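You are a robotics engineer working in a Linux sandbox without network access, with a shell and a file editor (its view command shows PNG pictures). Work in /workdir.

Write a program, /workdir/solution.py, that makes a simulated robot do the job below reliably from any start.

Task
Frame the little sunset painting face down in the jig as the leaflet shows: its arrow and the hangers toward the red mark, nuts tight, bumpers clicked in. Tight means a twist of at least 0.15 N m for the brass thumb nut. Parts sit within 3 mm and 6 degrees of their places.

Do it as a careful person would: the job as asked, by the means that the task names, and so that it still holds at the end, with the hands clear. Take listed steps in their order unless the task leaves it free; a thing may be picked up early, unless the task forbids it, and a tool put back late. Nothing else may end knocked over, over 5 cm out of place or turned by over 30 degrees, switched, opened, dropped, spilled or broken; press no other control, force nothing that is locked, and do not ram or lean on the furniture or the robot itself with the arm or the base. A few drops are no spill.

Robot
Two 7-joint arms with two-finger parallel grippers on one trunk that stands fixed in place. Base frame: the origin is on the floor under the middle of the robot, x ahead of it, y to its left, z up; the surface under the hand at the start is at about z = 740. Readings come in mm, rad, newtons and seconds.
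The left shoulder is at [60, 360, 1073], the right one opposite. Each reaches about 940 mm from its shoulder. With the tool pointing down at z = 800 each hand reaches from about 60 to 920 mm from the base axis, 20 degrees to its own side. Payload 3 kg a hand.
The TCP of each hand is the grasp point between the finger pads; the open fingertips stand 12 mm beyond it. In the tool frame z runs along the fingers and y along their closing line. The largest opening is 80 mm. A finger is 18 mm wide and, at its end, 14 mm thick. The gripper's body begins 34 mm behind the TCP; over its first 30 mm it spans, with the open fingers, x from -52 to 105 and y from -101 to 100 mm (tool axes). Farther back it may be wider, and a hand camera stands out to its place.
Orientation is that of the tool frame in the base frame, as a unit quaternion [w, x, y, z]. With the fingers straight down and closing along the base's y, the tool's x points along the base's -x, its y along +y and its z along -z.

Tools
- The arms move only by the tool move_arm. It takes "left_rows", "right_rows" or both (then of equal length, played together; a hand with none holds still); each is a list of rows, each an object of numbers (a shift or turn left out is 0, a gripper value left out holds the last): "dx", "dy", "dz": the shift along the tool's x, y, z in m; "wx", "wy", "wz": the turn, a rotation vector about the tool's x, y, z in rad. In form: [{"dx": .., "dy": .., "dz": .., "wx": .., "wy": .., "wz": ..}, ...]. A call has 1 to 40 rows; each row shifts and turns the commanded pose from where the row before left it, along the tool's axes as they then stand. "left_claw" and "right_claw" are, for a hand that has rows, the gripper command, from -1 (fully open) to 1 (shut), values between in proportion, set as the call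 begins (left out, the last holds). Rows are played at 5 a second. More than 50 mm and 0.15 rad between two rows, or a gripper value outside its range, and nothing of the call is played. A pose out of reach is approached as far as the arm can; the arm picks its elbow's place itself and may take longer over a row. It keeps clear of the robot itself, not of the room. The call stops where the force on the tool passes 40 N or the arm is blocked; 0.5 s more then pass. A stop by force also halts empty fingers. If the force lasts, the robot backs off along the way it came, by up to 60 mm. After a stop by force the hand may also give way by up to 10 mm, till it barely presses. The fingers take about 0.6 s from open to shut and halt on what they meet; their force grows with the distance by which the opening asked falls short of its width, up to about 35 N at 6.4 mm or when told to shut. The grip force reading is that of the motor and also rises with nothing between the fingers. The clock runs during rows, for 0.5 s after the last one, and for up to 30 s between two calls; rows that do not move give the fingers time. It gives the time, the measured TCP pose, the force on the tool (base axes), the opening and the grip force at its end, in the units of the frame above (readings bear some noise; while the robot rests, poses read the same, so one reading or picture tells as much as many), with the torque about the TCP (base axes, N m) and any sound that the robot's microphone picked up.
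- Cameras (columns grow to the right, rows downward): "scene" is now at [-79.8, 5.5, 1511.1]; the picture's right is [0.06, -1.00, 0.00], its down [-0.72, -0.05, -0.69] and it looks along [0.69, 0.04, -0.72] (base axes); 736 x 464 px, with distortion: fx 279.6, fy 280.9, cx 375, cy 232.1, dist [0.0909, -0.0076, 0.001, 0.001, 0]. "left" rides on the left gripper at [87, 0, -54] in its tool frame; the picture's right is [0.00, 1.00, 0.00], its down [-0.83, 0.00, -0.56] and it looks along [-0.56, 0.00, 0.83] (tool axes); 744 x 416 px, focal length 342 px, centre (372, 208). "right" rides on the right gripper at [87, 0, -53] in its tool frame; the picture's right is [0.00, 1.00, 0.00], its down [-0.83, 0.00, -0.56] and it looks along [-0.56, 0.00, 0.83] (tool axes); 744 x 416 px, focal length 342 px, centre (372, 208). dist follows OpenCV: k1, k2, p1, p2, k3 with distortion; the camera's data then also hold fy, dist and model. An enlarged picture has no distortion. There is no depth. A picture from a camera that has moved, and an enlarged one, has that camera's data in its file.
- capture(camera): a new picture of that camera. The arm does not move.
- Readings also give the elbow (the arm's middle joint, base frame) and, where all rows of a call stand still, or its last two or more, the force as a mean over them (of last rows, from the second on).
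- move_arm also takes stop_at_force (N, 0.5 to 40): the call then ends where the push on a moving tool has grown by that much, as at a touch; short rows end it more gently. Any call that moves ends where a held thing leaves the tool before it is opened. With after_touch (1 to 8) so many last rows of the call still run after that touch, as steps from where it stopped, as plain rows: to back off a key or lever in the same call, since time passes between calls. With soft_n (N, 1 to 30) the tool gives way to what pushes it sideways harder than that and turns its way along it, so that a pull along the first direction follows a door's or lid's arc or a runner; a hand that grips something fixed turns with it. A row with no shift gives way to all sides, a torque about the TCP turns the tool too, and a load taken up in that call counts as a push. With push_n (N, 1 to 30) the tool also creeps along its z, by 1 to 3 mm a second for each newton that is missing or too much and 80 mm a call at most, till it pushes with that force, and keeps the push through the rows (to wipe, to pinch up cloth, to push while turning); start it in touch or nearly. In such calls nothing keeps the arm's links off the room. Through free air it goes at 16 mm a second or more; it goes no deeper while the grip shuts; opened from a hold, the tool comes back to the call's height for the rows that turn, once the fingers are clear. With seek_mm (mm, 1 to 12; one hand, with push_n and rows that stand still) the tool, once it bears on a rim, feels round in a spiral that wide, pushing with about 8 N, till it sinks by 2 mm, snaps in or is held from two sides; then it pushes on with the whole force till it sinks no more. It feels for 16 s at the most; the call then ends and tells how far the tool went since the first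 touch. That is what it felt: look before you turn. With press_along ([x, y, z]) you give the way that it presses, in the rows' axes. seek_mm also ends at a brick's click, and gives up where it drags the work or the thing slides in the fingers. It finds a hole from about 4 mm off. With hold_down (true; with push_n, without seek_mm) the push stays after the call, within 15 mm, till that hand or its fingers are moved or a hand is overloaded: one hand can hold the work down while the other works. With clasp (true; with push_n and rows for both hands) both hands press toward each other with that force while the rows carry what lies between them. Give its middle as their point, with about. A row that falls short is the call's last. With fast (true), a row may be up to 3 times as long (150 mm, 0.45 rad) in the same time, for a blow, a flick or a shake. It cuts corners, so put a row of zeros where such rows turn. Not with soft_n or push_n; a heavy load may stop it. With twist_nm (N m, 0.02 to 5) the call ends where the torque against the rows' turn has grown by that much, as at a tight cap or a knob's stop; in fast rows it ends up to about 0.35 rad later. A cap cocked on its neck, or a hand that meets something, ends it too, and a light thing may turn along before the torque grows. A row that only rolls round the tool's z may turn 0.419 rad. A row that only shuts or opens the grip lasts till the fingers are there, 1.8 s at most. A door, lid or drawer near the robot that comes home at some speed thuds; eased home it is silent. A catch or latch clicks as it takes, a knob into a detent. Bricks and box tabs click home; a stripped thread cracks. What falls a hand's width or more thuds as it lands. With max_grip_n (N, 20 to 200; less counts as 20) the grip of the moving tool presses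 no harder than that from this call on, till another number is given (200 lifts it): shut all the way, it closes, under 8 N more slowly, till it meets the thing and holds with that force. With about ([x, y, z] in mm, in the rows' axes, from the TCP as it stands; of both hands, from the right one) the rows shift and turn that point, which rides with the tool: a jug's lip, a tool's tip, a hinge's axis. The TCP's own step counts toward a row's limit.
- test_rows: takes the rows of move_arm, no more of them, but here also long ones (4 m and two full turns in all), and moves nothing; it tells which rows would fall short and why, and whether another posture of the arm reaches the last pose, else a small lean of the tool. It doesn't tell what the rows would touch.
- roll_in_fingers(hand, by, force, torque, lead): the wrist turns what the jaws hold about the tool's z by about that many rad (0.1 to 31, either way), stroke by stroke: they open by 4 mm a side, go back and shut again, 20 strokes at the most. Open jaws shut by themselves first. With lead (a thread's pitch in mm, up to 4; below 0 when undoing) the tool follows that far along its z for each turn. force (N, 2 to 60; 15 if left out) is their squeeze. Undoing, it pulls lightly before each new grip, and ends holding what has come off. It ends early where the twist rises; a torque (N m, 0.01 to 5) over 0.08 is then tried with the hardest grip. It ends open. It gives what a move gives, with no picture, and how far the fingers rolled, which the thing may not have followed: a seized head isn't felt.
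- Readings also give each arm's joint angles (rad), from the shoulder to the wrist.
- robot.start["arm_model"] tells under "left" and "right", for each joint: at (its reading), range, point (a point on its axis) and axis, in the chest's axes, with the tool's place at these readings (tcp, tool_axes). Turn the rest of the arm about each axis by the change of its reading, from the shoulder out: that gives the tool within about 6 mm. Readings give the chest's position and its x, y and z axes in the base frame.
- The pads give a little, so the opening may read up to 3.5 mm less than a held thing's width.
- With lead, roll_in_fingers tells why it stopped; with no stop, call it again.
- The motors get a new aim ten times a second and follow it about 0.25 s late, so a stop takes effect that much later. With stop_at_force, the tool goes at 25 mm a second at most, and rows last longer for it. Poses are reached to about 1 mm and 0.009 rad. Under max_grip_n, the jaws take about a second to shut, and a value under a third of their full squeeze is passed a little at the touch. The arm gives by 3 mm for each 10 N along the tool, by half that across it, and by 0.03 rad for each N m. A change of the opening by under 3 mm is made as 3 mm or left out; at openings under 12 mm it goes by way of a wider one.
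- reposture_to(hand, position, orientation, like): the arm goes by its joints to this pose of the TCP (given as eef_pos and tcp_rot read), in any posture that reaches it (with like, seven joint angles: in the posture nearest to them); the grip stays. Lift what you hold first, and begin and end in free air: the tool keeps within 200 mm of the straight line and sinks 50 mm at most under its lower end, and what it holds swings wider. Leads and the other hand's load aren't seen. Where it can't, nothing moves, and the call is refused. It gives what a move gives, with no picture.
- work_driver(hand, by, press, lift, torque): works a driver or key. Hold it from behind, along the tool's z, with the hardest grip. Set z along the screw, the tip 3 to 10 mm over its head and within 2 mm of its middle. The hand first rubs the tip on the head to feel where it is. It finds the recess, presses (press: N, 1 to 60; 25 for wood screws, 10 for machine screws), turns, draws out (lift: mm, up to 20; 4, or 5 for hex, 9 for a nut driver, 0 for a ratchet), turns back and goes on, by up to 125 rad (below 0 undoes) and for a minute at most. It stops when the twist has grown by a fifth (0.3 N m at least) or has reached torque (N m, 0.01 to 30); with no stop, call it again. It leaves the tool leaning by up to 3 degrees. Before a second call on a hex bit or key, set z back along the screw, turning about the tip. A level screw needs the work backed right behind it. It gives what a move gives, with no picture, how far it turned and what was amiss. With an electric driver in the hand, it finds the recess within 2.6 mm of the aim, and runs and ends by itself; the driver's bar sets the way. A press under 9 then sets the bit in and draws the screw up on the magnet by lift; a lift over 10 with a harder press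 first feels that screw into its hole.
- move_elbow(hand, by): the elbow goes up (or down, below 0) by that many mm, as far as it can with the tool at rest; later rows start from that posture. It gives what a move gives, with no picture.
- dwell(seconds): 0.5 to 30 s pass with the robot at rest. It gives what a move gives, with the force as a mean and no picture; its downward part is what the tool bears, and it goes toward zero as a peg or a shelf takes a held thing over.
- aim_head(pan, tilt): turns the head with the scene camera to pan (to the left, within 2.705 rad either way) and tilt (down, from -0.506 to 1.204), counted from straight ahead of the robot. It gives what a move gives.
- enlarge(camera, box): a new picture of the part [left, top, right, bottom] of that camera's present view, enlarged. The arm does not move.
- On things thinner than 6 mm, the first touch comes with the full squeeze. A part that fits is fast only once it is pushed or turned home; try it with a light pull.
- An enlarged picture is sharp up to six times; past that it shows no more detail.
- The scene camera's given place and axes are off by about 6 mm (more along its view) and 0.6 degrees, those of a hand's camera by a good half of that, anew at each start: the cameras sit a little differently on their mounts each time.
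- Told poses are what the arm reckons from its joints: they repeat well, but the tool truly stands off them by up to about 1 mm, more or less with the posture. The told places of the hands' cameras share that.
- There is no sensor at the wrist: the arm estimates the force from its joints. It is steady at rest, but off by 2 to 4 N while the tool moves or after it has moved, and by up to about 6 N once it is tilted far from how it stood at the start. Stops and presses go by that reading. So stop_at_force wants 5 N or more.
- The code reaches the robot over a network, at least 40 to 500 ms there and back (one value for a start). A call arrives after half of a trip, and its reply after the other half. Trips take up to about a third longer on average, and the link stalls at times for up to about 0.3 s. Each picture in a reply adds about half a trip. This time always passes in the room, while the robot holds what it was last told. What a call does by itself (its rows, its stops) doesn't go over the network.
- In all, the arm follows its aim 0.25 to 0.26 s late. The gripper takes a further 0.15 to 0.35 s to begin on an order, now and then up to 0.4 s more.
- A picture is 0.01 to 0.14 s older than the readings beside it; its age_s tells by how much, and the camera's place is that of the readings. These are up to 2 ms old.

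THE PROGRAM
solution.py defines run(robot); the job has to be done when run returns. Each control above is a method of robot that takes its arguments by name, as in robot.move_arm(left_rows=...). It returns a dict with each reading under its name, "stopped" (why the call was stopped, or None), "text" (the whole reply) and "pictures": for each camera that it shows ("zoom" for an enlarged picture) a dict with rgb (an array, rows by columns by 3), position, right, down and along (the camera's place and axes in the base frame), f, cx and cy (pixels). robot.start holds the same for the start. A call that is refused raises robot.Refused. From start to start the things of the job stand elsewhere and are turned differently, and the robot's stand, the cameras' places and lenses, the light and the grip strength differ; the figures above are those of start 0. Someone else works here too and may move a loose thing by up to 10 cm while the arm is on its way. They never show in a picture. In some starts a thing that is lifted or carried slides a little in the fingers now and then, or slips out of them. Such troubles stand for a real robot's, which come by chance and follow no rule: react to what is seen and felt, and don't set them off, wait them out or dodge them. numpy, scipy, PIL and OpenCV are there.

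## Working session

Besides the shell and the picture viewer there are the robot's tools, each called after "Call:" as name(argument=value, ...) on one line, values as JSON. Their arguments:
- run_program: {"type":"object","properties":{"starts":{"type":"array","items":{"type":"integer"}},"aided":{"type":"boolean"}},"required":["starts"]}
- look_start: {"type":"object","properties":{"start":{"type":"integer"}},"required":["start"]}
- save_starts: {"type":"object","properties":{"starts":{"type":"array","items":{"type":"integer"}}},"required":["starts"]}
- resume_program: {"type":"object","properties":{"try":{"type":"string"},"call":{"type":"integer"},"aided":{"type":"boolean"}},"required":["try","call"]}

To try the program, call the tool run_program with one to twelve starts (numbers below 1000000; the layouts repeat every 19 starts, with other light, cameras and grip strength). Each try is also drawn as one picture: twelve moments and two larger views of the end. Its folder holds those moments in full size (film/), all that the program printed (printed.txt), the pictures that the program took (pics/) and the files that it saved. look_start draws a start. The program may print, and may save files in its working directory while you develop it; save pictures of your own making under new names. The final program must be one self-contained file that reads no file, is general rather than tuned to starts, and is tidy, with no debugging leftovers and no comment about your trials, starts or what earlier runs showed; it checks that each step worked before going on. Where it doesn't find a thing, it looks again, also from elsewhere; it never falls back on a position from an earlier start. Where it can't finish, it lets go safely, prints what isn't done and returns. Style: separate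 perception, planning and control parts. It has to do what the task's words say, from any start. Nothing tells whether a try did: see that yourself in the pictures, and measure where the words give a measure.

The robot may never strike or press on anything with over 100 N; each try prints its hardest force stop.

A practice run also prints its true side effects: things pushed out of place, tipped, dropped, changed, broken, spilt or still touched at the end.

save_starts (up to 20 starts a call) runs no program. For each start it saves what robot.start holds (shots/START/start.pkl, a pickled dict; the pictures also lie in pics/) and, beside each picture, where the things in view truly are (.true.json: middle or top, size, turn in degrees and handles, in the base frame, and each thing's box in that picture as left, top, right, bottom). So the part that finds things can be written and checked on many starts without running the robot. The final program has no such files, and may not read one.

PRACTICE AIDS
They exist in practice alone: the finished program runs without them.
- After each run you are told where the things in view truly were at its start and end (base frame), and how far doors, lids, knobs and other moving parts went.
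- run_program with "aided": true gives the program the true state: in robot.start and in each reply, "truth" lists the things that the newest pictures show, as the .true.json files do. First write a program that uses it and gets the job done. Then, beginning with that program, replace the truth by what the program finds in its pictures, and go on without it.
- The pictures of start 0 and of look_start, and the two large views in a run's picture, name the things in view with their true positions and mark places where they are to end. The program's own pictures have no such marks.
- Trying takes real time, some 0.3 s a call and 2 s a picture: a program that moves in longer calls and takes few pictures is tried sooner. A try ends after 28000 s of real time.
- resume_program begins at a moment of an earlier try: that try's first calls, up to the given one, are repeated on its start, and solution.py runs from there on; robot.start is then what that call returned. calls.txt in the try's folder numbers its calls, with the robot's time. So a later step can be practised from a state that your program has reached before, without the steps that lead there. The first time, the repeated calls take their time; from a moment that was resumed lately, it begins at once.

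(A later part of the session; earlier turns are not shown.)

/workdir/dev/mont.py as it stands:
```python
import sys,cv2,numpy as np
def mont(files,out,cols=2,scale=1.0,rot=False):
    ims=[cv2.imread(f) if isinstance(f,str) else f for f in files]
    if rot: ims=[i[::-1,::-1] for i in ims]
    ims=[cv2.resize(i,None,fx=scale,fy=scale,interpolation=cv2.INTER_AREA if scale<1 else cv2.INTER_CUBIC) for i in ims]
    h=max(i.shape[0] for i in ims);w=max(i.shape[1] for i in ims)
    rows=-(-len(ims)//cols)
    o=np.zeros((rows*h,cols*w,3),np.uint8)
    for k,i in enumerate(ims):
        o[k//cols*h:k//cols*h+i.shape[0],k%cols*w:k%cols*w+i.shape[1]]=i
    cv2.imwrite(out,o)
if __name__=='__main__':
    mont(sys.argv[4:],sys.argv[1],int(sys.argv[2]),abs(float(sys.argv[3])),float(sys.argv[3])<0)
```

Call:
run_program(starts=[2,6,15,16])

```text
start 2: the program ran to its end; ended at 1021 s after 529 calls; force stops 0; side effects: none; picture: runs/035_start2/film.png
truly, at the start (base frame, mm): hanger frame bar middle [630.0, 457.0, 760.0], turned 2.0 degrees; drilled frame bar middle [703.0, 296.0, 760.0], turned -8.0 degrees; short frame bar middle [732.0, 371.0, 760.0], turned -1.0 degrees; short frame bar middle [732.0, 552.0, 760.0], turned -23.0 degrees; yellow bow-tie peg middle [836.0, 27.0, 746.0], turned 113.0 degrees; white canvas clip middle [830.0, -59.0, 743.0], turned -72.0 degrees; yellow bow-tie peg middle [535.0, -190.0, 754.0], turned 39.0 degrees; white canvas clip middle [499.0, 80.0, 743.0], turned -108.0 degrees; yellow bow-tie peg middle [673.0, -387.0, 746.0], turned 33.0 degrees; white canvas clip middle [512.0, 19.0, 743.0], turned 159.0 degrees; yellow bow-tie peg middle [615.0, -109.0, 754.0], turned 93.0 degrees; white canvas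 clip middle [571.0, -183.0, 751.0], turned 171.0 degrees; little sunset painting middle [791.0, -208.0, 780.0], turned -91.0 degrees; brass thumb nut middle [509.0, 158.0, 745.0], turned -74.0 degrees; brass thumb nut middle [833.0, 72.0, 745.0], turned 10.0 degrees; brass thumb nut middle [663.0, -308.0, 753.0], turned -166.0 degrees
truly, at the end (base frame, mm): hanger frame bar middle [750.0, 104.0, 772.0], turned 90.0 degrees; drilled frame bar middle [600.0, 106.0, 772.0], turned -90.0 degrees; short frame bar middle [675.0, 205.0, 772.0], turned -180.0 degrees; short frame bar middle [676.0, 4.0, 772.0], turned 0.0 degrees; yellow bow-tie peg middle [751.0, 4.0, 766.0], turned -135.0 degrees; white canvas clip middle [830.0, -59.0, 743.0], turned -72.0 degrees; yellow bow-tie peg middle [600.0, 206.0, 766.0], turned 42.0 degrees; white canvas clip middle [499.0, 80.0, 743.0], turned -108.0 degrees; yellow bow-tie peg middle [601.0, 4.0, 766.0], turned 135.0 degrees; white canvas clip middle [512.0, 19.0, 743.0], turned 159.0 degrees; yellow bow-tie peg middle [751.0, 205.0, 766.0], turned 135.0 degrees; white canvas clip middle [571.0, -183.0, 751.0], turned 171.0 degrees; little sunset painting middle [791.0, -208.0, 780.0], turned -91.0 degrees; brass thumb nut middle [509.0, 158.0, 745.0], turned -74.0 degrees; brass thumb nut middle [833.0, 72.0, 745.0], turned 10.0 degrees; brass thumb nut middle [663.0, -308.0, 753.0], turned -166.0 degrees
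6739746957919124 [ 0.7 -0.2  2.9]
result 0.8486916697931364 [-0.09 -0.65  0.01 -0.   -0.01  0.1 ]
[92 d10] short bar [732. 371. 761.] left lean 0 w26 -> ('bar', 1)
closed 25.6 26.0 [0.49 0.   0.34]
down 2.882796445264148 [-1.7  0.1  9.4]
down 0.28622833110352985 [-0.7  1.7  2.9]
result 0.8472469199350701 [ 0.81 -0.58  0.   -0.    0.   -0.09]
[124 d16] short bar [731. 551. 761.] left lean 0 w26 -> ('bar', 3)
closed 25.6 26.0 [-0.06  0.    0.36]
Setback: the short bar slipped out of the fingers.
[145 d21] short bar [762. 388. 760.] left lean 0 w26 -> ('bar', 3)
closed 25.6 26.0 [ 0.07 -0.    0.11]
down 0.04323097721248814 [0.6 0.6 3. ]
result 0.8366642509241372 [-0.01 -0.5   0.   -0.   -0.   -0.04]
CHECKPOINT bars call 168 t=302.4 real=608
[168 d26] peg [ 674. -388.  747.] right lean 2 w10 -> ('peg', 2)
closed 10.0 10.5 [ 0.03  0.   -0.17]
enter True [ 0.21 -0.12  0.23] 9.22283504894142 1.5
seated 1.9548408093813805
press 14 13.7 785.354361050613
press 21 21.8 785.354361050613
press 28 27.9 785.2543610506129
Setback: the peg does not go home.
press 14 13.8 785.2410173386436
press 21 19.8 785.1410173386436
press 28 28.1 785.1410173386436
Setback: the peg does not go home.
press 14 13.1 785.7080565488259
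press 21 21.1 785.6080565488259
press 28 27.3 785.6080565488259
Setback: the peg does not go home.
press 14 13.4 785.2298456989912
press 21 19.8 785.2298456989912
press 28 27.7 785.2298456989912
Setback: the peg does not go home.
press 14 14.1 785.0099330966036
press 21 20.4 785.0099330966036
press 28 26.4 785.0099330966036
Setback: the peg does not go home.
press 14 13.2 785.1432727624973
press 21 21.6 785.1432727624973
press 28 29.7 785.1432727624973
[253 d53] peg [ 535. -191.  755.] left lean 1 w10 -> ('peg', 1)
closed 10.2 10.5 [-0.11 -0.    0.29]
enter True [-0.18 -0.24 -0.09] 8.724626895048914 1.2
seated 0.5660041836648588
[281 d62] peg [ 615. -110.  755.] left lean 2 w10 -> ('peg', 0)
closed 10.0 10.5 [-0.25 -0.    0.34]
enter True [-0.03 -0.12 -0.23] 9.435421333556178 1.2
seated 0.5898352767519555
[305 d71] peg [836.  26. 748.] left lean 24 w10 -> ('peg', 3)
closed 10.7 10.5 [-0.12  0.    0.1 ]
enter True [ 0.15  0.6  -0.1 ] 8.903850131539343 2.2
Setback: the peg is not in its place.
Stopped: no peg is to be found.
Not done: peg not in place, painting not in place, clip not in place, clip not in place, clip not in place, clip not in place, nut not in place, nut not in place, nut not in place, nut not in place, bumper not in place, bumper not in place.

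start 6: the program ran to its end; ended at 1227 s after 643 calls; force stops 0; side effects: none; picture: runs/035_start6/film.png
truly, at the start (base frame, mm): hanger frame bar middle [657.0, 332.0, 760.0], turned -3.0 degrees; drilled frame bar middle [589.0, 184.0, 760.0], turned -172.0 degrees; short frame bar middle [627.0, 261.0, 760.0], turned 6.0 degrees; short frame bar middle [640.0, 417.0, 760.0], turned 10.0 degrees; yellow bow-tie peg middle [556.0, -210.0, 754.0], turned 27.0 degrees; white canvas clip middle [447.0, -196.0, 743.0], turned 151.0 degrees; yellow bow-tie peg middle [744.0, -171.0, 746.0], turned -145.0 degrees; white canvas clip middle [446.0, -335.0, 743.0], turned 24.0 degrees; yellow bow-tie peg middle [448.0, -262.0, 746.0], turned 94.0 degrees; white canvas clip middle [514.0, -193.0, 748.0], turned 156.0 degrees; yellow bow-tie peg middle [475.0, -91.0, 746.0], turned 45.0 degrees; white canvas clip middle [544.0, -381.0, 751.0], turned -52.0 degrees; little sunset painting middle [743.0, -317.0, 780.0], turned -93.0 degrees; brass thumb nut middle [523.0, -470.0, 745.0], turned 80.0 degrees; brass thumb nut middle [540.0, -429.0, 753.0], turned 45.0 degrees; brass thumb nut middle [464.0, -16.0, 745.0], turned -164.0 degrees
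truly, at the end (base frame, mm): hanger frame bar middle [700.0, 5.0, 772.0], turned 90.0 degrees; drilled frame bar middle [550.0, 5.0, 772.0], turned -90.0 degrees; short frame bar middle [626.0, 105.0, 772.0], turned 180.0 degrees; short frame bar middle [625.0, -96.0, 772.0], turned 0.0 degrees; yellow bow-tie peg middle [550.0, -95.0, 766.0], turned 135.0 degrees; white canvas clip middle [625.0, 103.0, 773.0], turned 180.0 degrees; yellow bow-tie peg middle [701.0, -96.0, 766.0], turned -135.0 degrees; white canvas clip middle [551.0, 5.0, 773.0], turned -90.0 degrees; yellow bow-tie peg middle [550.0, 105.0, 766.0], turned 46.0 degrees; white canvas clip middle [514.0, -193.0, 748.0], turned 156.0 degrees; white canvas clip middle [625.0, -94.0, 773.0], turned 0.0 degrees; little sunset painting middle [625.0, 5.0, 765.0], turned 90.0 degrees; brass thumb nut middle [523.0, -470.0, 745.0], turned 80.0 degrees; brass thumb nut middle [540.0, -429.0, 753.0], turned 45.0 degrees; brass thumb nut middle [464.0, -16.0, 745.0], turned -164.0 degrees; brass thumb nut middle [804.0, -67.0, 745.0], turned 74.0 degrees
losed 21.2 22 [-0.74 -0.    0.03]
enter True [ 0.05  0.14 -0.23] 8.79178123808947 0.1
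seated -0.15471422901737242
[219 d47] peg [475. -90. 746.] left lean 1 w10 -> ('peg', 0)
closed 10.2 10.5 [-0.02  0.    0.28]
enter True [-0.14 -0.24  0.2 ] 8.620025367181483 1.8
seated 0.3232022714704499
CHECKPOINT pegs call 243 t=453.6 real=684
painting 0.7618715952469454
painting 0.7795764849927551
offer 0.7578759235930778 [-1.85  2.7  -0.67  0.46 -0.5   0.15]
offer 0.743543199290634 [-0.02 -0.06  0.44  0.05  0.59  0.  ]
enter True [ 0.45 -0.15 -0.08] 12.248182636293564 2.4
seated -0.4050858922964835
CHECKPOINT painting call 290 t=546.1 real=749
[290 d72] clip [ 544. -380.  751.] right lean 6 w14 -> ('clip', 3)
closed 12.8 14 [-0.08 -0.   -0.37]
enter True [ 0.26 -0.02 -0.01] 13.918121127725954 1.6
seated 0.13474483267111736
[321 d79] clip [ 446. -334.  743.] right lean 7 w14 -> ('clip', 2)
closed 12.8 14 [-0.45  0.    0.26]
enter True [ 0.33  0.59 -0.19] 13.980477088929774 1.1
seated 0.7904393984190392
[353 d86] clip [ 447. -196.  743.] left lean 7 w14 -> ('clip', 1)
closed 12.8 14 [-0.2  -0.   -0.03]
enter True [-0.12 -0.64 -0.05] 14.149657869933662 1.6
seated 0.6046529753491541
[386 d93] clip [ 514. -192.  753.] left lean 46 w42 -> (array([ 534., -270.,  758.]), 13)
Setback: neither hand gets at the clip.
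Setback: neither hand gets at the clip.
Setback: neither hand gets at the clip.
Setback: neither hand gets at the clip.
Setback: neither hand gets at the clip.
Setback: neither hand gets at the clip.
Setback: neither hand gets at the clip.
Setback: neither hand gets at the clip.
Setback: neither hand gets at the clip.
Setback: neither hand gets at the clip.
Setback: neither hand gets at the clip.
Setback: neither hand gets at the clip.
Setback: neither hand gets at the clip.
Setback: neither hand gets at the clip.
Setback: neither hand gets at the clip.
Setback: neither hand gets at the clip.
Setback: neither hand gets at the clip.
Setback: neither hand gets at the clip.
Setback: neither hand gets at the clip.
Setback: neither hand gets at the clip.
Setback: neither hand gets at the clip.
Setback: neither hand gets at the clip.
Setback: neither hand gets at the clip.
Setback: neither hand gets at the clip.
Setback: neither hand gets at the clip.
Setback: neither hand gets at the clip.
Stopped: neither hand gets at the clip.
Not done: clip not in place, nut not in place, nut not in place, nut not in place, nut not in place, bumper not in place, bumper not in place.

start 15: the program ran to its end; ended at 4592 s after 2079 calls; force stops 2, the hardest at 40 N; side effects: none; picture: runs/035_start15/film.png
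truly, at the start (base frame, mm): hanger frame bar middle [499.0, 384.0, 760.0], turned 6.0 degrees; drilled frame bar middle [605.0, 251.0, 760.0], turned -170.0 degrees; short frame bar middle [569.0, 322.0, 760.0], turned 0.0 degrees; short frame bar middle [545.0, 460.0, 760.0], turned -3.0 degrees; yellow bow-tie peg middle [350.0, -6.0, 746.0], turned 69.0 degrees; white canvas clip middle [577.0, -132.0, 743.0], turned -171.0 degrees; yellow bow-tie peg middle [347.0, -90.0, 746.0], turned -145.0 degrees; white canvas clip middle [394.0, 44.0, 743.0], turned 10.0 degrees; yellow bow-tie peg middle [534.0, -155.0, 746.0], turned -173.0 degrees; white canvas clip middle [576.0, 79.0, 755.0], turned 100.0 degrees; yellow bow-tie peg middle [351.0, -416.0, 746.0], turned 87.0 degrees; white canvas clip middle [392.0, -421.0, 743.0], turned -151.0 degrees; little sunset painting middle [710.0, -235.0, 780.0], turned -105.0 degrees; brass thumb nut middle [374.0, 110.0, 745.0], turned -18.0 degrees; brass thumb nut middle [437.0, -151.0, 753.0], turned -77.0 degrees; brass thumb nut middle [697.0, -10.0, 745.0], turned -26.0 degrees
truly, at the end (base frame, mm): hanger frame bar middle [599.0, 55.0, 772.0], turned 90.0 degrees; drilled frame bar middle [450.0, 55.0, 772.0], turned -90.0 degrees; short frame bar middle [524.0, 155.0, 772.0], turned 180.0 degrees; short frame bar middle [525.0, -46.0, 772.0], turned 0.0 degrees; yellow bow-tie peg middle [449.0, 155.0, 766.0], turned 45.0 degrees; white canvas clip middle [577.0, -132.0, 743.0], turned -171.0 degrees; white canvas clip middle [394.0, 44.0, 743.0], turned 10.0 degrees; yellow bow-tie peg middle [450.0, -46.0, 766.0], turned -44.0 degrees; white canvas clip middle [702.0, -80.0, 743.0], turned 150.0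 degrees; yellow bow-tie peg middle [600.0, -46.0, 766.0], turned 46.0 degrees; white canvas clip middle [392.0, -421.0, 743.0], turned -151.0 degrees; little sunset painting middle [710.0, -235.0, 780.0], turned -105.0 degrees; brass thumb nut middle [374.0, 110.0, 745.0], turned -18.0 degrees; brass thumb nut middle [437.0, -151.0, 753.0], turned -77.0 degrees; brass thumb nut middle [697.0, -10.0, 745.0], turned -26.0 degrees; brass thumb nut middle [538.0, -353.0, 745.0], turned -95.0 degrees
nothing moved
Setback: the right arm does not get where it should.
REFUSED reposture_to it found no way there; nothing moved
REFUSED reposture_to it found no way there; nothing moved
REFUSED reposture_to it found no way there; nothing moved
REFUSED reposture_to it found no way there; nothing moved
REFUSED reposture_to it found no way there; nothing moved
REFUSED reposture_to it found no way there; nothing moved
REFUSED reposture_to it found no way there; nothing moved
Setback: the right arm does not get where it should.
REFUSED reposture_to it found no way there; nothing moved
REFUSED reposture_to it found no way there; nothing moved
REFUSED reposture_to it found no way there; nothing moved
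REFUSED reposture_to it found no way there; nothing moved
REFUSED reposture_to it found no way there; nothing moved
REFUSED reposture_to it found no way there; nothing moved
Setback: the right arm does not get where it should.
REFUSED reposture_to it found no way there; nothing moved
REFUSED reposture_to it found no way there; nothing moved
REFUSED reposture_to it found no way there; nothing moved
REFUSED reposture_to it found no way there; nothing moved
REFUSED reposture_to it found no way there; nothing moved
REFUSED reposture_to it found no way there; nothing moved
Setback: the right arm does not get where it should.
REFUSED reposture_to it found no way there; nothing moved
REFUSED reposture_to it found no way there; nothing moved
REFUSED reposture_to it found no way there; nothing moved
REFUSED reposture_to it found no way there; nothing moved
REFUSED reposture_to it found no way there; nothing moved
REFUSED reposture_to it found no way there; nothing moved
Setback: the right arm does not get where it should.
REFUSED reposture_to it found no way there; nothing moved
REFUSED reposture_to it found no way there; nothing moved
REFUSED reposture_to it found no way there; nothing moved
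REFUSED reposture_to it found no way there; nothing moved
REFUSED reposture_to it found no way there; nothing moved
REFUSED reposture_to it found no way there; nothing moved
REFUSED reposture_to it found no way there; nothing moved
Setback: the right arm does not get where it should.
Stopped: the right arm does not get where it should.
Not done: peg not in place, peg not in place, painting not in place, clip not in place, clip not in place, clip not in place, clip not in place, nut not in place, nut not in place, nut not in place, nut not in place, bumper not in place, bumper not in place.

start 16: the program ran to its end; ended at 1139 s after 531 calls; force stops 1, the hardest at 40 N; side effects: none; picture: runs/035_start16/film.png
truly, at the start (base frame, mm): hanger frame bar middle [636.0, 697.0, 760.0], turned 2.0 degrees; drilled frame bar middle [550.0, 398.0, 760.0], turned 4.0 degrees; short frame bar middle [535.0, 472.0, 760.0], turned 0.0 degrees; short frame bar middle [491.0, 596.0, 760.0], turned 28.0 degrees; yellow bow-tie peg middle [542.0, -34.0, 746.0], turned -88.0 degrees; white canvas clip middle [363.0, 81.0, 743.0], turned 43.0 degrees; yellow bow-tie peg middle [572.0, -28.0, 746.0], turned 13.0 degrees; white canvas clip middle [539.0, 49.0, 747.0], turned -120.0 degrees; yellow bow-tie peg middle [458.0, 37.0, 746.0], turned -177.0 degrees; white canvas clip middle [442.0, -179.0, 751.0], turned -115.0 degrees; yellow bow-tie peg middle [383.0, -54.0, 754.0], turned 72.0 degrees; white canvas clip middle [378.0, -241.0, 747.0], turned 78.0 degrees; little sunset painting middle [639.0, -142.0, 780.0], turned -91.0 degrees; brass thumb nut middle [367.0, 196.0, 745.0], turned 68.0 degrees; brass thumb nut middle [348.0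, -109.0, 745.0], turned -98.0 degrees; brass thumb nut middle [466.0, -237.0, 750.0], turned 156.0 degrees
truly, at the end (base frame, mm): hanger frame bar middle [600.0, 206.0, 772.0], turned 90.0 degrees; drilled frame bar middle [450.0, 205.0, 772.0], turned -90.0 degrees; short frame bar middle [525.0, 105.0, 772.0], turned 0.0 degrees; short frame bar middle [525.0, 305.0, 772.0], turned 180.0 degrees; yellow bow-tie peg middle [450.0, 305.0, 766.0], turned 45.0 degrees; white canvas clip middle [363.0, 81.0, 743.0], turned 43.0 degrees; yellow bow-tie peg middle [450.0, 104.0, 766.0], turned -44.0 degrees; white canvas clip middle [539.0, 49.0, 747.0], turned -120.0 degrees; yellow bow-tie peg middle [601.0, 105.0, 766.0], turned -133.0 degrees; white canvas clip middle [442.0, -179.0, 751.0], turned -115.0 degrees; white canvas clip middle [378.0, -241.0, 747.0], turned 78.0 degrees; little sunset painting middle [639.0, -142.0, 780.0], turned -91.0 degrees; brass thumb nut middle [367.0, 196.0, 745.0], turned 68.0 degrees; brass thumb nut middle [348.0, -109.0, 745.0], turned -98.0 degrees; brass thumb nut middle [466.0, -236.0, 750.0], turned 156.0 degrees; brass thumb nut middle [628.0, 39.0, 745.0], turned -100.0 degrees
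er bar [636. 698. 762.] left lean 0 w26 -> ('bar', 0)
closed 25.8 26.0 [ 0.31 -0.    0.2 ]
Setback: the hanger bar slipped out of the fingers.
[65 d4] hanger bar [633. 700. 761.] left lean 12 w26 -> ('bar', 0)
closed 25.6 26.0 [ 0.17 -0.   -0.49]
Setback: the hanger bar slipped out of the fingers.
[83 d8] hanger bar [632. 701. 761.] left lean 12 w26 -> ('bar', 0)
closed 25.6 26.0 [-0.34  0.   -0.84]
down 1.9078400048276762 [-2.8 -1.3  3. ]
result 0.8127680621136356 [ 0.48 -0.36 -0.    0.   -0.    0.07]
[109 d13] drilled bar [550. 400. 760.] left lean 0 w26 -> ('bar', 2)
closed 25.8 26.0 [-0.51  0.   -0.09]
down 2.6308552462223815 [-4.5 -1.1  1.2]
down 0.20920253198210048 [-3.5 -2.5  5.6]
result 0.8468641901599774 [ 0.01 -0.39  0.01 -0.   -0.01  0.21]
[142 d19] short bar [536. 474. 761.] left lean 0 w26 -> ('bar', 3)
closed 25.6 26.0 [-0.52 -0.   -0.55]
down 0.3476017300424701 [-3.7 -0.2  6.7]
result 0.7442448748444378 [ 0.12 -0.46  0.01 -0.   -0.01 -0.08]
[166 d24] short bar [491. 597. 761.] left lean 0 w26 -> ('bar', 1)
closed 25.6 26.0 [-0.09  0.    0.15]
down 0.13193722999642432 [-4.1  0.   9.3]
result 0.8215288443151296 [-0.45 -0.68  0.   -0.    0.    0.01]
CHECKPOINT bars call 188 t=376.3 real=610
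[188 d29] peg [383. -53. 754.] left lean 2 w10 -> ('peg', 0)
closed 9.9 10.5 [-0.07  0.   -0.13]
enter True [-0.11  0.05 -0.06] 9.028031579541107 2.2
seated 0.32971395747722454
[214 d38] peg [458.  38. 747.] left lean 1 w22 -> ('peg', 3)
closed 20.8 22 [ 0.85  0.   -0.48]
enter False [-0.58 -0.36  0.  ] 14.311685447438776 8.6
enter True [ 0.08 -0.17  0.09] 9.447923364848748 2.3
seated -0.31414028303083796
[246 d50] peg [543. -33. 746.] right lean 2 w22 -> (array([433., -84., 754.]), 0)
closed 21.1 22 [-0.12  0.   -0.  ]
[264 d54] peg [573. -27. 746.] right lean 3 w22 -> ('peg', 2)
closed 20.8 22 [0.15 0.   0.63]
enter True [ 0.   -0.1  -0.23] 8.594412186862769 0.3
seated 0.7270007330221233
[288 d63] peg [433. -83. 754.] right lean 46 w22 -> (array([433., -84., 759.]), 12)
closed 21.1 22 [-0.54  0.    2.2 ]
[305 d67] peg [437. -83. 754.] right lean 0 w10 -> ('peg', 1)
closed 10.1 10.5 [0.29 0.   0.6 ]
enter True [ 0.19 -0.1  -0.01] 9.411217475815192 1.0
Setback: the peg is not in its place.
Stopped: no peg is to be found.
Not done: peg not in place, painting not in place, clip not in place, clip not in place, clip not in place, clip not in place, nut not in place, nut not in place, nut not in place, nut not in place, bumper not in place, bumper not in place.
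```

```bash
cd /workdir; cat /tmp/o1 /tmp/o2; echo; head -30 runs/035_start2/printed.txt | cut -c1-170; echo; grep -v "^REFUSED" runs/035_start15/printed.txt | head -70 | cut -c1-170; ls runs/035_start2/d0*.jpg | xargs -n1 basename | tr '\n' ' '
```

```text
0 468s ['weak nut[ 530. -124.  753.] 0.61'] bu80@[ -90 -464] nu74@[-173  -58] bu77@[-174 -192] bu40@[257  31] {}
1 134s [] bu89@[-129 -480] bu68@[ -97 -204] nu61@[ -49 -433] bu41@[-143 -440] {}
2 136s [] bu84@[ -49 -464] bu86@[-155 -469] nu66@[ 107 -430] {}
3 243s [] bu83@[ -46 -472] bu83@[-171 -108] nu74@[-160 -455] bu44@[  70 -315] bu42@[ 180 -513] bu44@[ 257 -514] {}
4 267s [] nu73@[-185 -214] bu77@[-175 -256] bu60@[-137 -306] bu43@[  43 -289] {}
5 103s [] bu85@[-173 -251] bu85@[  48 -375] nu66@[   7 -167] bu41@[245 -35] {}
6 134s [] bu86@[  43 -190] bu83@[  69 -438] nu67@[179 -72] cl45@[ -54 -435] cl47@[-116 -435] {}
7 120s [] nu73@[-167 -401] cl48@[-156 -412] bu59@[ -17 -420] bu62@[-110 -354] {}
8 138s ['weak short bar[623. 608. 760.] 0.61'] bu84@[-181 -271] bu79@[ -89 -453] nu73@[-158 -489] bu40@[170   6] bu43@[  42 -323] {}
9 116s ['weak nut[558. -75. 753.] 0.62'] bu83@[-164 -322] bu83@[ 243 -312] nu63@[ -66 -299] bu40@[  32 -288] {}
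10 482s [] bu85@[  37 -412] nu75@[-166 -470] bu60@[ -92 -240] {}
11 158s ['weak clip[ 761. -163.  743.] 0.61'] bu85@[ 165 -117] bu84@[  10 -443] nu72@[ 170 -435] {}
12 136s [] bu86@[  48 -209] bu86@[ 126 -168] nu73@[-184 -403] bu43@[ -25 -187] {}
13 241s [] bu81@[  30 -354] bu62@[-142 -202] nu61@[ -82 -410] cl42@[237  59] bu47@[249  64] bu42@[240  30] {}
14 184s [] pe88@[ 198 -267] bu83@[  20 -296] bu66@[-101 -234] bu46@[  41 -294] {}
15 124s [] bu85@[  90 -416] nu76@[  14 -408] bu79@[ -31 -218] cl41@[-124 -477] bu41@[251 -44] bu57@[ 146 -256] bu43@[ -81 -426] {'bumper': -1}
16 128s [] bu87@[-183 -221] bu87@[  68 -472] nu69@[ 103 -166] cl46@[ -88 -435] cl54@[205 472] cl44@[ 59 501] bu44@[244  18] bu50@[  54 -318] bu40@[ 120 -511] nu51@[168 486] {}
17 130s [] bu85@[-177 -267] bu82@[-172 -416] nu69@[  58 -464] cl42@[226 121] cl43@[ -67 -440] bu41@[218  92] {}
18 126s ['weak nut[678. -48. 749.] 0.59', 'weak clip[ 446. -244.  743.] 0.60'] bu82@[ 102 -435] bu76@[  21 -428] nu68@[  41 -205] cl41@[-147 -315] bu45@[ 176 -216] {}

pa100/2.0 sh80 dr79 sh77 ha77 cl81 cl80 cl78 pe84 pe85 pe83 cl70 pe78 bu85/1.1 nu75 nu74 bu85/1.1 nu64 nu65 bu43/1.11 | missing {} ['ji', 'le', 'ea', 'ra', 'bo']
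CHECKPOINT survey call 46 t=64.4 real=441
[46 d0] hanger bar [630. 457. 761.] left lean 0 w26 -> ('bar', 0)
closed 25.6 26.0 [ 0.32 -0.    0.24]
down -0.20066040356869053 [ 0.2 -0.8  0.6]
result 0.8668653639079986 [ 0.7  -0.56  0.   -0.   -0.01  0.01]
[68 d5] drilled bar [703. 296. 761.] left lean 0 w26 -> ('bar', 2)
closed 25.6 26.0 [ 0.26 -0.   -0.11]
down 0.006739746957919124 [ 0.7 -0.2  2.9]
result 0.8486916697931364 [-0.09 -0.65  0.01 -0.   -0.01  0.1 ]
[92 d10] short bar [732. 371. 761.] left lean 0 w26 -> ('bar', 1)
closed 25.6 26.0 [0.49 0.   0.34]
down 2.882796445264148 [-1.7  0.1  9.4]
down 0.28622833110352985 [-0.7  1.7  2.9]
result 0.8472469199350701 [ 0.81 -0.58  0.   -0.    0.   -0.09]
[124 d16] short bar [731. 551. 761.] left lean 0 w26 -> ('bar', 3)
closed 25.6 26.0 [-0.06  0.    0.36]
Setback: the short bar slipped out of the fingers.
[145 d21] short bar [762. 388. 760.] left lean 0 w26 -> ('bar', 3)
closed 25.6 26.0 [ 0.07 -0.    0.11]
down 0.04323097721248814 [0.6 0.6 3. ]
result 0.8366642509241372 [-0.01 -0.5   0.   -0.   -0.   -0.04]
CHECKPOINT bars call 168 t=302.4 real=608
[168 d26] peg [ 674. -388.  747.] right lean 2 w10 -> ('peg', 2)
closed 10.0 10.5 [ 0.03  0.   -0.17]
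enter True [ 0.21 -0.12  0.23] 9.22283504894142 1.5
seated 1.9548408093813805
press 14 13.7 785.354361050613
press 21 21.8 785.354361050613
press 28 27.9 785.2543610506129

pa100/2.0 dr83 sh81 sh79 ha78 cl78 pe87 pe87 cl72 pe85 cl69 bu85/1.3 nu76 cl68 pe86 nu74 bu79/1.2 nu71 nu66 cl44/1.11 bu48/1.0 | missing {} ['ji', 'le', 'ea', 'ra', 'bo']
CHECKPOINT survey call 46 t=69.1 real=378
[46 d0] clip [576.  79. 755.] right lean 1 w14 -> (array([706., -76., 744.]), 0)
closed 12.9 14 [ 0.06 -0.   -0.41]
[62 d4] hanger bar [499. 384. 761.] left lean 0 w26 -> ('bar', 0)
Setback: the hanger bar is not where it was.
Setback: the right arm does not get where it should.
[154 d23] hanger bar [593. 405. 761.] left lean 0 w26 -> ('bar', 0)
closed 25.7 26.0 [-0.17  0.    0.33]
down -0.015465914317132956 [-0.5 -0.2  0.8]
result 0.8958977982000892 [-0.05 -0.48 -0.   -0.   -0.01  0.  ]
[178 d28] drilled bar [606. 252. 761.] left lean 0 w26 -> ('bar', 2)
closed 25.7 26.0 [ 0.53  0.   -0.51]
down 0.9171310643116612 [-0.6  3.6  6.8]
result 0.8627431936028521 [-0.26 -0.35  0.01 -0.   -0.02 -0.01]
[202 d33] short bar [570. 322. 761.] left lean 0 w26 -> ('bar', 1)
closed 25.5 26.0 [ 0.83 -0.    0.34]
down -0.42173790855645166 [-0.5  0.   1.2]
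result 0.759539013689134 [-0.15 -0.67  0.01  0.   -0.01 -0.11]
[226 d38] short bar [546. 461. 761.] left lean 0 w26 -> ('bar', 3)
closed 25.5 26.0 [-0.16 -0.    0.53]
Setback: the short bar slipped out of the fingers.
[247 d43] short bar [592. 321. 761.] left lean 0 w26 -> ('bar', 3)
closed 25.5 26.0 [-0.01  0.    0.5 ]
down 4.882284819064807 [-1.3  0.4  0.9]
down 1.0018365832711424 [-2.6  0.8  4.6]
result 0.7762976827736553 [-0.48 -0.34  0.01 -0.   -0.01 -0.04]
CHECKPOINT bars call 279 t=527.2 real=658
[279 d49] peg [ 352. -416.  746.] right lean 2 w10 -> ('peg', 3)
closed 9.9 10.5 [-0.12  0.    0.86]
enter True [ 0.21  0.03 -0.09] 9.066477398188567 0.5
seated 0.9032682392331708
[303 d58] peg [ 535. -155.  746.] right lean 1 w10 -> ('peg', 2)
closed 10.0 10.5 [0.01 0.   0.09]
Setback: the peg slipped out of the fingers.
[330 d66] peg [348. -91. 746.] left lean 1 w10 -> ('peg', 0)
closed 10.0 10.5 [0.19 0.   0.3 ]
enter True [ 0.17 -0.12  0.15] 8.815683976530067 0.3
Setback: the peg is not in its place.
[362 d77] peg [351.  -7. 746.] left lean 1 w10 -> ('peg', 0)
closed 9.7 10.5 [-0.46 -0.    0.5 ]
enter False [ 0.2  -0.17 -0.07] 12.982507915109636 7.3
enter False [-0.04  0.23  0.11] 13.397898641894017 10.2
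enter False [-0.03 -0.13  0.17] 12.48735080713027 7.9
seek False [-2.75  3.03 12.69 -0.51  0.1   0.28]
enter False [-0.3   0.01  0.21] 12.767742230508816 7.6
seek False [ 2.7  -0.55 12.87  0.04  0.4   0.67]
enter False [-0.03 -0.41  0.05] 12.852323938764812 11.5
seek False [-1.12  2.24 13.35 -0.28  0.14  1.18]
Setback: the peg does not go into its place.
[433 d96] peg [352.  -7. 747.] left lean 0 w10 -> ('peg', 0)
closed 10.0 10.5 [-0.8   0.    0.25]
enter False [-0.7   0.35 -0.19] 12.28458198048645 5.6
enter False [-0.09  0.05 -0.03] 12.68494428336794 8.8
enter False [ 0.24 -0.04  0.17] 13.335632890311217 4.0
seek False [ 0.91  1.7  13.74 -0.44  0.16  0.94]
enter False [ 0.3  -1.   -0.16] 12.92574172116872 9.3
seek False [-0.83  1.11 13.43 -0.54  0.24  1.07]
enter False [-0.06  0.2  -0.13] 13.194880558703176 9.0
seek False [ 0.82  1.61 13.4  -0.41  0.33  1.1 ]
Setback: the peg does not go into its place.
[503 d115] peg [353.  -7. 747.] left lean 0 w10 -> ('peg', 0)
closed 9.9 10.5 [0.07 0.   0.59]
enter False [-0.09 -0.37 -0.15] 12.661636256254383 7.1
enter False [0.18 0.19 0.03] 12.709812392896765 8.7
enter False [ 0.06  0.1  -0.16] 13.414156520224878 9.4
seek False [ 1.63  1.79 13.71 -0.61  0.52  0.61]
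enter False [-0.04 -0.09  0.06] 12.936389113579708 6.3
seek False [ 0.17 -2.93 13.44  0.14 -0.39 -0.34]
enter False [ 0.2  -0.08  0.1 ] 12.634802453483871 8.7
d001_examine_hanger_bar.jpg d002_examine_hanger_bar.jpg d003_load_hanger_bar.jpg d004_load_hanger_bar.jpg d005_seated_hanger_bar.jpg d006_examine_drilled_bar.jpg d007_examine_drilled_bar.jpg d008_load_drilled_bar.jpg d009_load_drilled_bar.jpg d010_seated_drilled_bar.jpg d011_examine_short_bar.jpg d012_examine_short_bar.jpg d013_load_short_bar.jpg d014_load_short_bar.jpg d015_load_short_bar.jpg d016_seated_short_bar.jpg d017_examine_short_bar.jpg d018_examine_short_bar.jpg d019_load_short_bar.jpg d020_rescan.jpg d021_rescan.jpg d022_examine_short_bar.jpg d023_examine_short_bar.jpg d024_load_short_bar.jpg d025_load_short_bar.jpg d026_seated_short_bar.jpg d027_examine_peg.jpg d028_examine_peg.jpg d029_load_peg.jpg d030_load_peg.jpg d031_sighted_drilled_bar.jpg d032_sighted_short_bar.jpg d033_sighted_drilled_bar.jpg d034_sighted_short_bar.jpg d035_seated_peg.jpg d036_sighted_drilled_bar.jpg d037_sighted_short_bar.jpg d038_seated_peg.jpg d039_sighted_drilled_bar.jpg d040_sighted_short_bar.jpg d041_seated_peg.jpg d042_sighted_drilled_bar.jpg d043_sighted_short_bar.jpg d044_seated_peg.jpg d045_sighted_drilled_bar.jpg d046_sighted_short_bar.jpg d047_seated_peg.jpg d048_sighted_drilled_bar.jpg d049_sighted_short_bar.jpg d050_seated_peg.jpg d051_sighted_drilled_bar.jpg d052_sighted_short_bar.jpg d053_seated_peg.jpg d054_examine_peg.jpg d055_examine_peg.jpg d056_load_peg.jpg d057_load_peg.jpg d058_sighted_short_bar.jpg d059_sighted_drilled_bar.jpg d060_sighted_short_bar.jpg d061_sighted_drilled_bar.jpg d062_seated_peg.jpg d063_examine_peg.jpg d064_examine_peg.jpg d065_load_peg.jpg d066_load_peg.jpg d067_sighted_hanger_bar.jpg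 d068_sighted_short_bar.jpg d069_sighted_hanger_bar.jpg d070_sighted_short_bar.jpg d071_seated_peg.jpg d072_examine_peg.jpg d073_examine_peg.jpg d074_load_peg.jpg d075_load_peg.jpg d076_sighted_short_bar.jpg d077_sighted_hanger_bar.jpg d078_sighted_short_bar.jpg d079_sighted_hanger_bar.jpg d080_seated_peg.jpg d081_rescan.jpg d082_rescan.jpg d083_rescan.jpg d084_rescan.jpg d085_rescan.jpg d086_rescan.jpg d087_rescan.jpg d088_rescan.jpg d089_rescan.jpg d090_rescan.jpg d091_rescan.jpg d092_rescan.jpg d093_rescan.jpg d094_rescan.jpg d095_rescan.jpg d096_rescan.jpg d097_rescan.jpg d098_rescan.jpg d099_rescan.jpg 
```

```bash
cd /workdir; head -3 runs/035_start16/calls.txt | cut -c1-200; grep -n -i "stop\|left the\|force\|thud\|heard" runs/035_start16/calls.txt | cut -c1-220 | head -20; echo; sed -n 60,110p runs/035_start16/calls.txt | cut -c1-150
```

```text
1 2.5 s reposture_to
2 4.9 s reposture_to
3 6.3 s move_arm

60 135.8 s move_arm
61 136.1 s enlarge
62 140.4 s reposture_to
63 141.8 s move_arm
64 142.9 s move_arm
65 143.2 s enlarge
66 148.2 s reposture_to
67 150.1 s move_arm
68 150.4 s enlarge
69 152.4 s move_arm
70 152.7 s enlarge
71 155.4 s move_arm
72 156.9 s move_arm
73 158.3 s move_arm
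74 160.2 s dwell
75 161.5 s move_arm
76 163.3 s reposture_to
77 164.7 s move_arm
78 166.4 s move_arm
79 166.7 s enlarge
80 171.0 s reposture_to
81 172.5 s move_arm
82 173.5 s move_arm
83 173.9 s enlarge
84 178.8 s reposture_to
85 180.8 s move_arm
86 181.1 s enlarge
87 183.1 s move_arm
88 183.4 s enlarge
89 186.1 s move_arm
90 187.6 s move_arm
91 189.0 s move_arm
92 189.4 s enlarge
93 190.9 s move_arm
94 193.2 s reposture_to
95 196.9 s reposture_to
96 198.8 s reposture_to
97 200.5 s move_arm
98 200.8 s capture
99 202.2 s move_arm
100 205.6 s move_arm
101 209.1 s move_arm
102 212.5 s move_arm
103 215.9 s move_arm
104 218.9 s move_arm
105 220.7 s dwell
106 222.2 s move_arm
107 224.0 s move_arm
108 225.9 s move_arm
109 226.2 s capture
110 227.9 s move_arm
```

```bash
cd /workdir; python3 dev/mont.py /tmp/m.png 3 0.66 runs/035_start16/d00[1-9]_*.jpg runs/035_start16/d01[0-2]_*.jpg; ls runs/035_start16/d00[1-9]_*.jpg runs/035_start16/d01[0-2]_*.jpg | xargs -n1 basename | tr '\n' ' '
```

```text
d001_examine_hanger_bar.jpg d002_examine_hanger_bar.jpg d003_rescan.jpg d004_rescan.jpg d005_examine_hanger_bar.jpg d006_examine_hanger_bar.jpg d007_rescan.jpg d008_rescan.jpg d009_examine_hanger_bar.jpg d010_examine_hanger_bar.jpg d011_load_hanger_bar.jpg d012_load_hanger_bar.jpg 
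```

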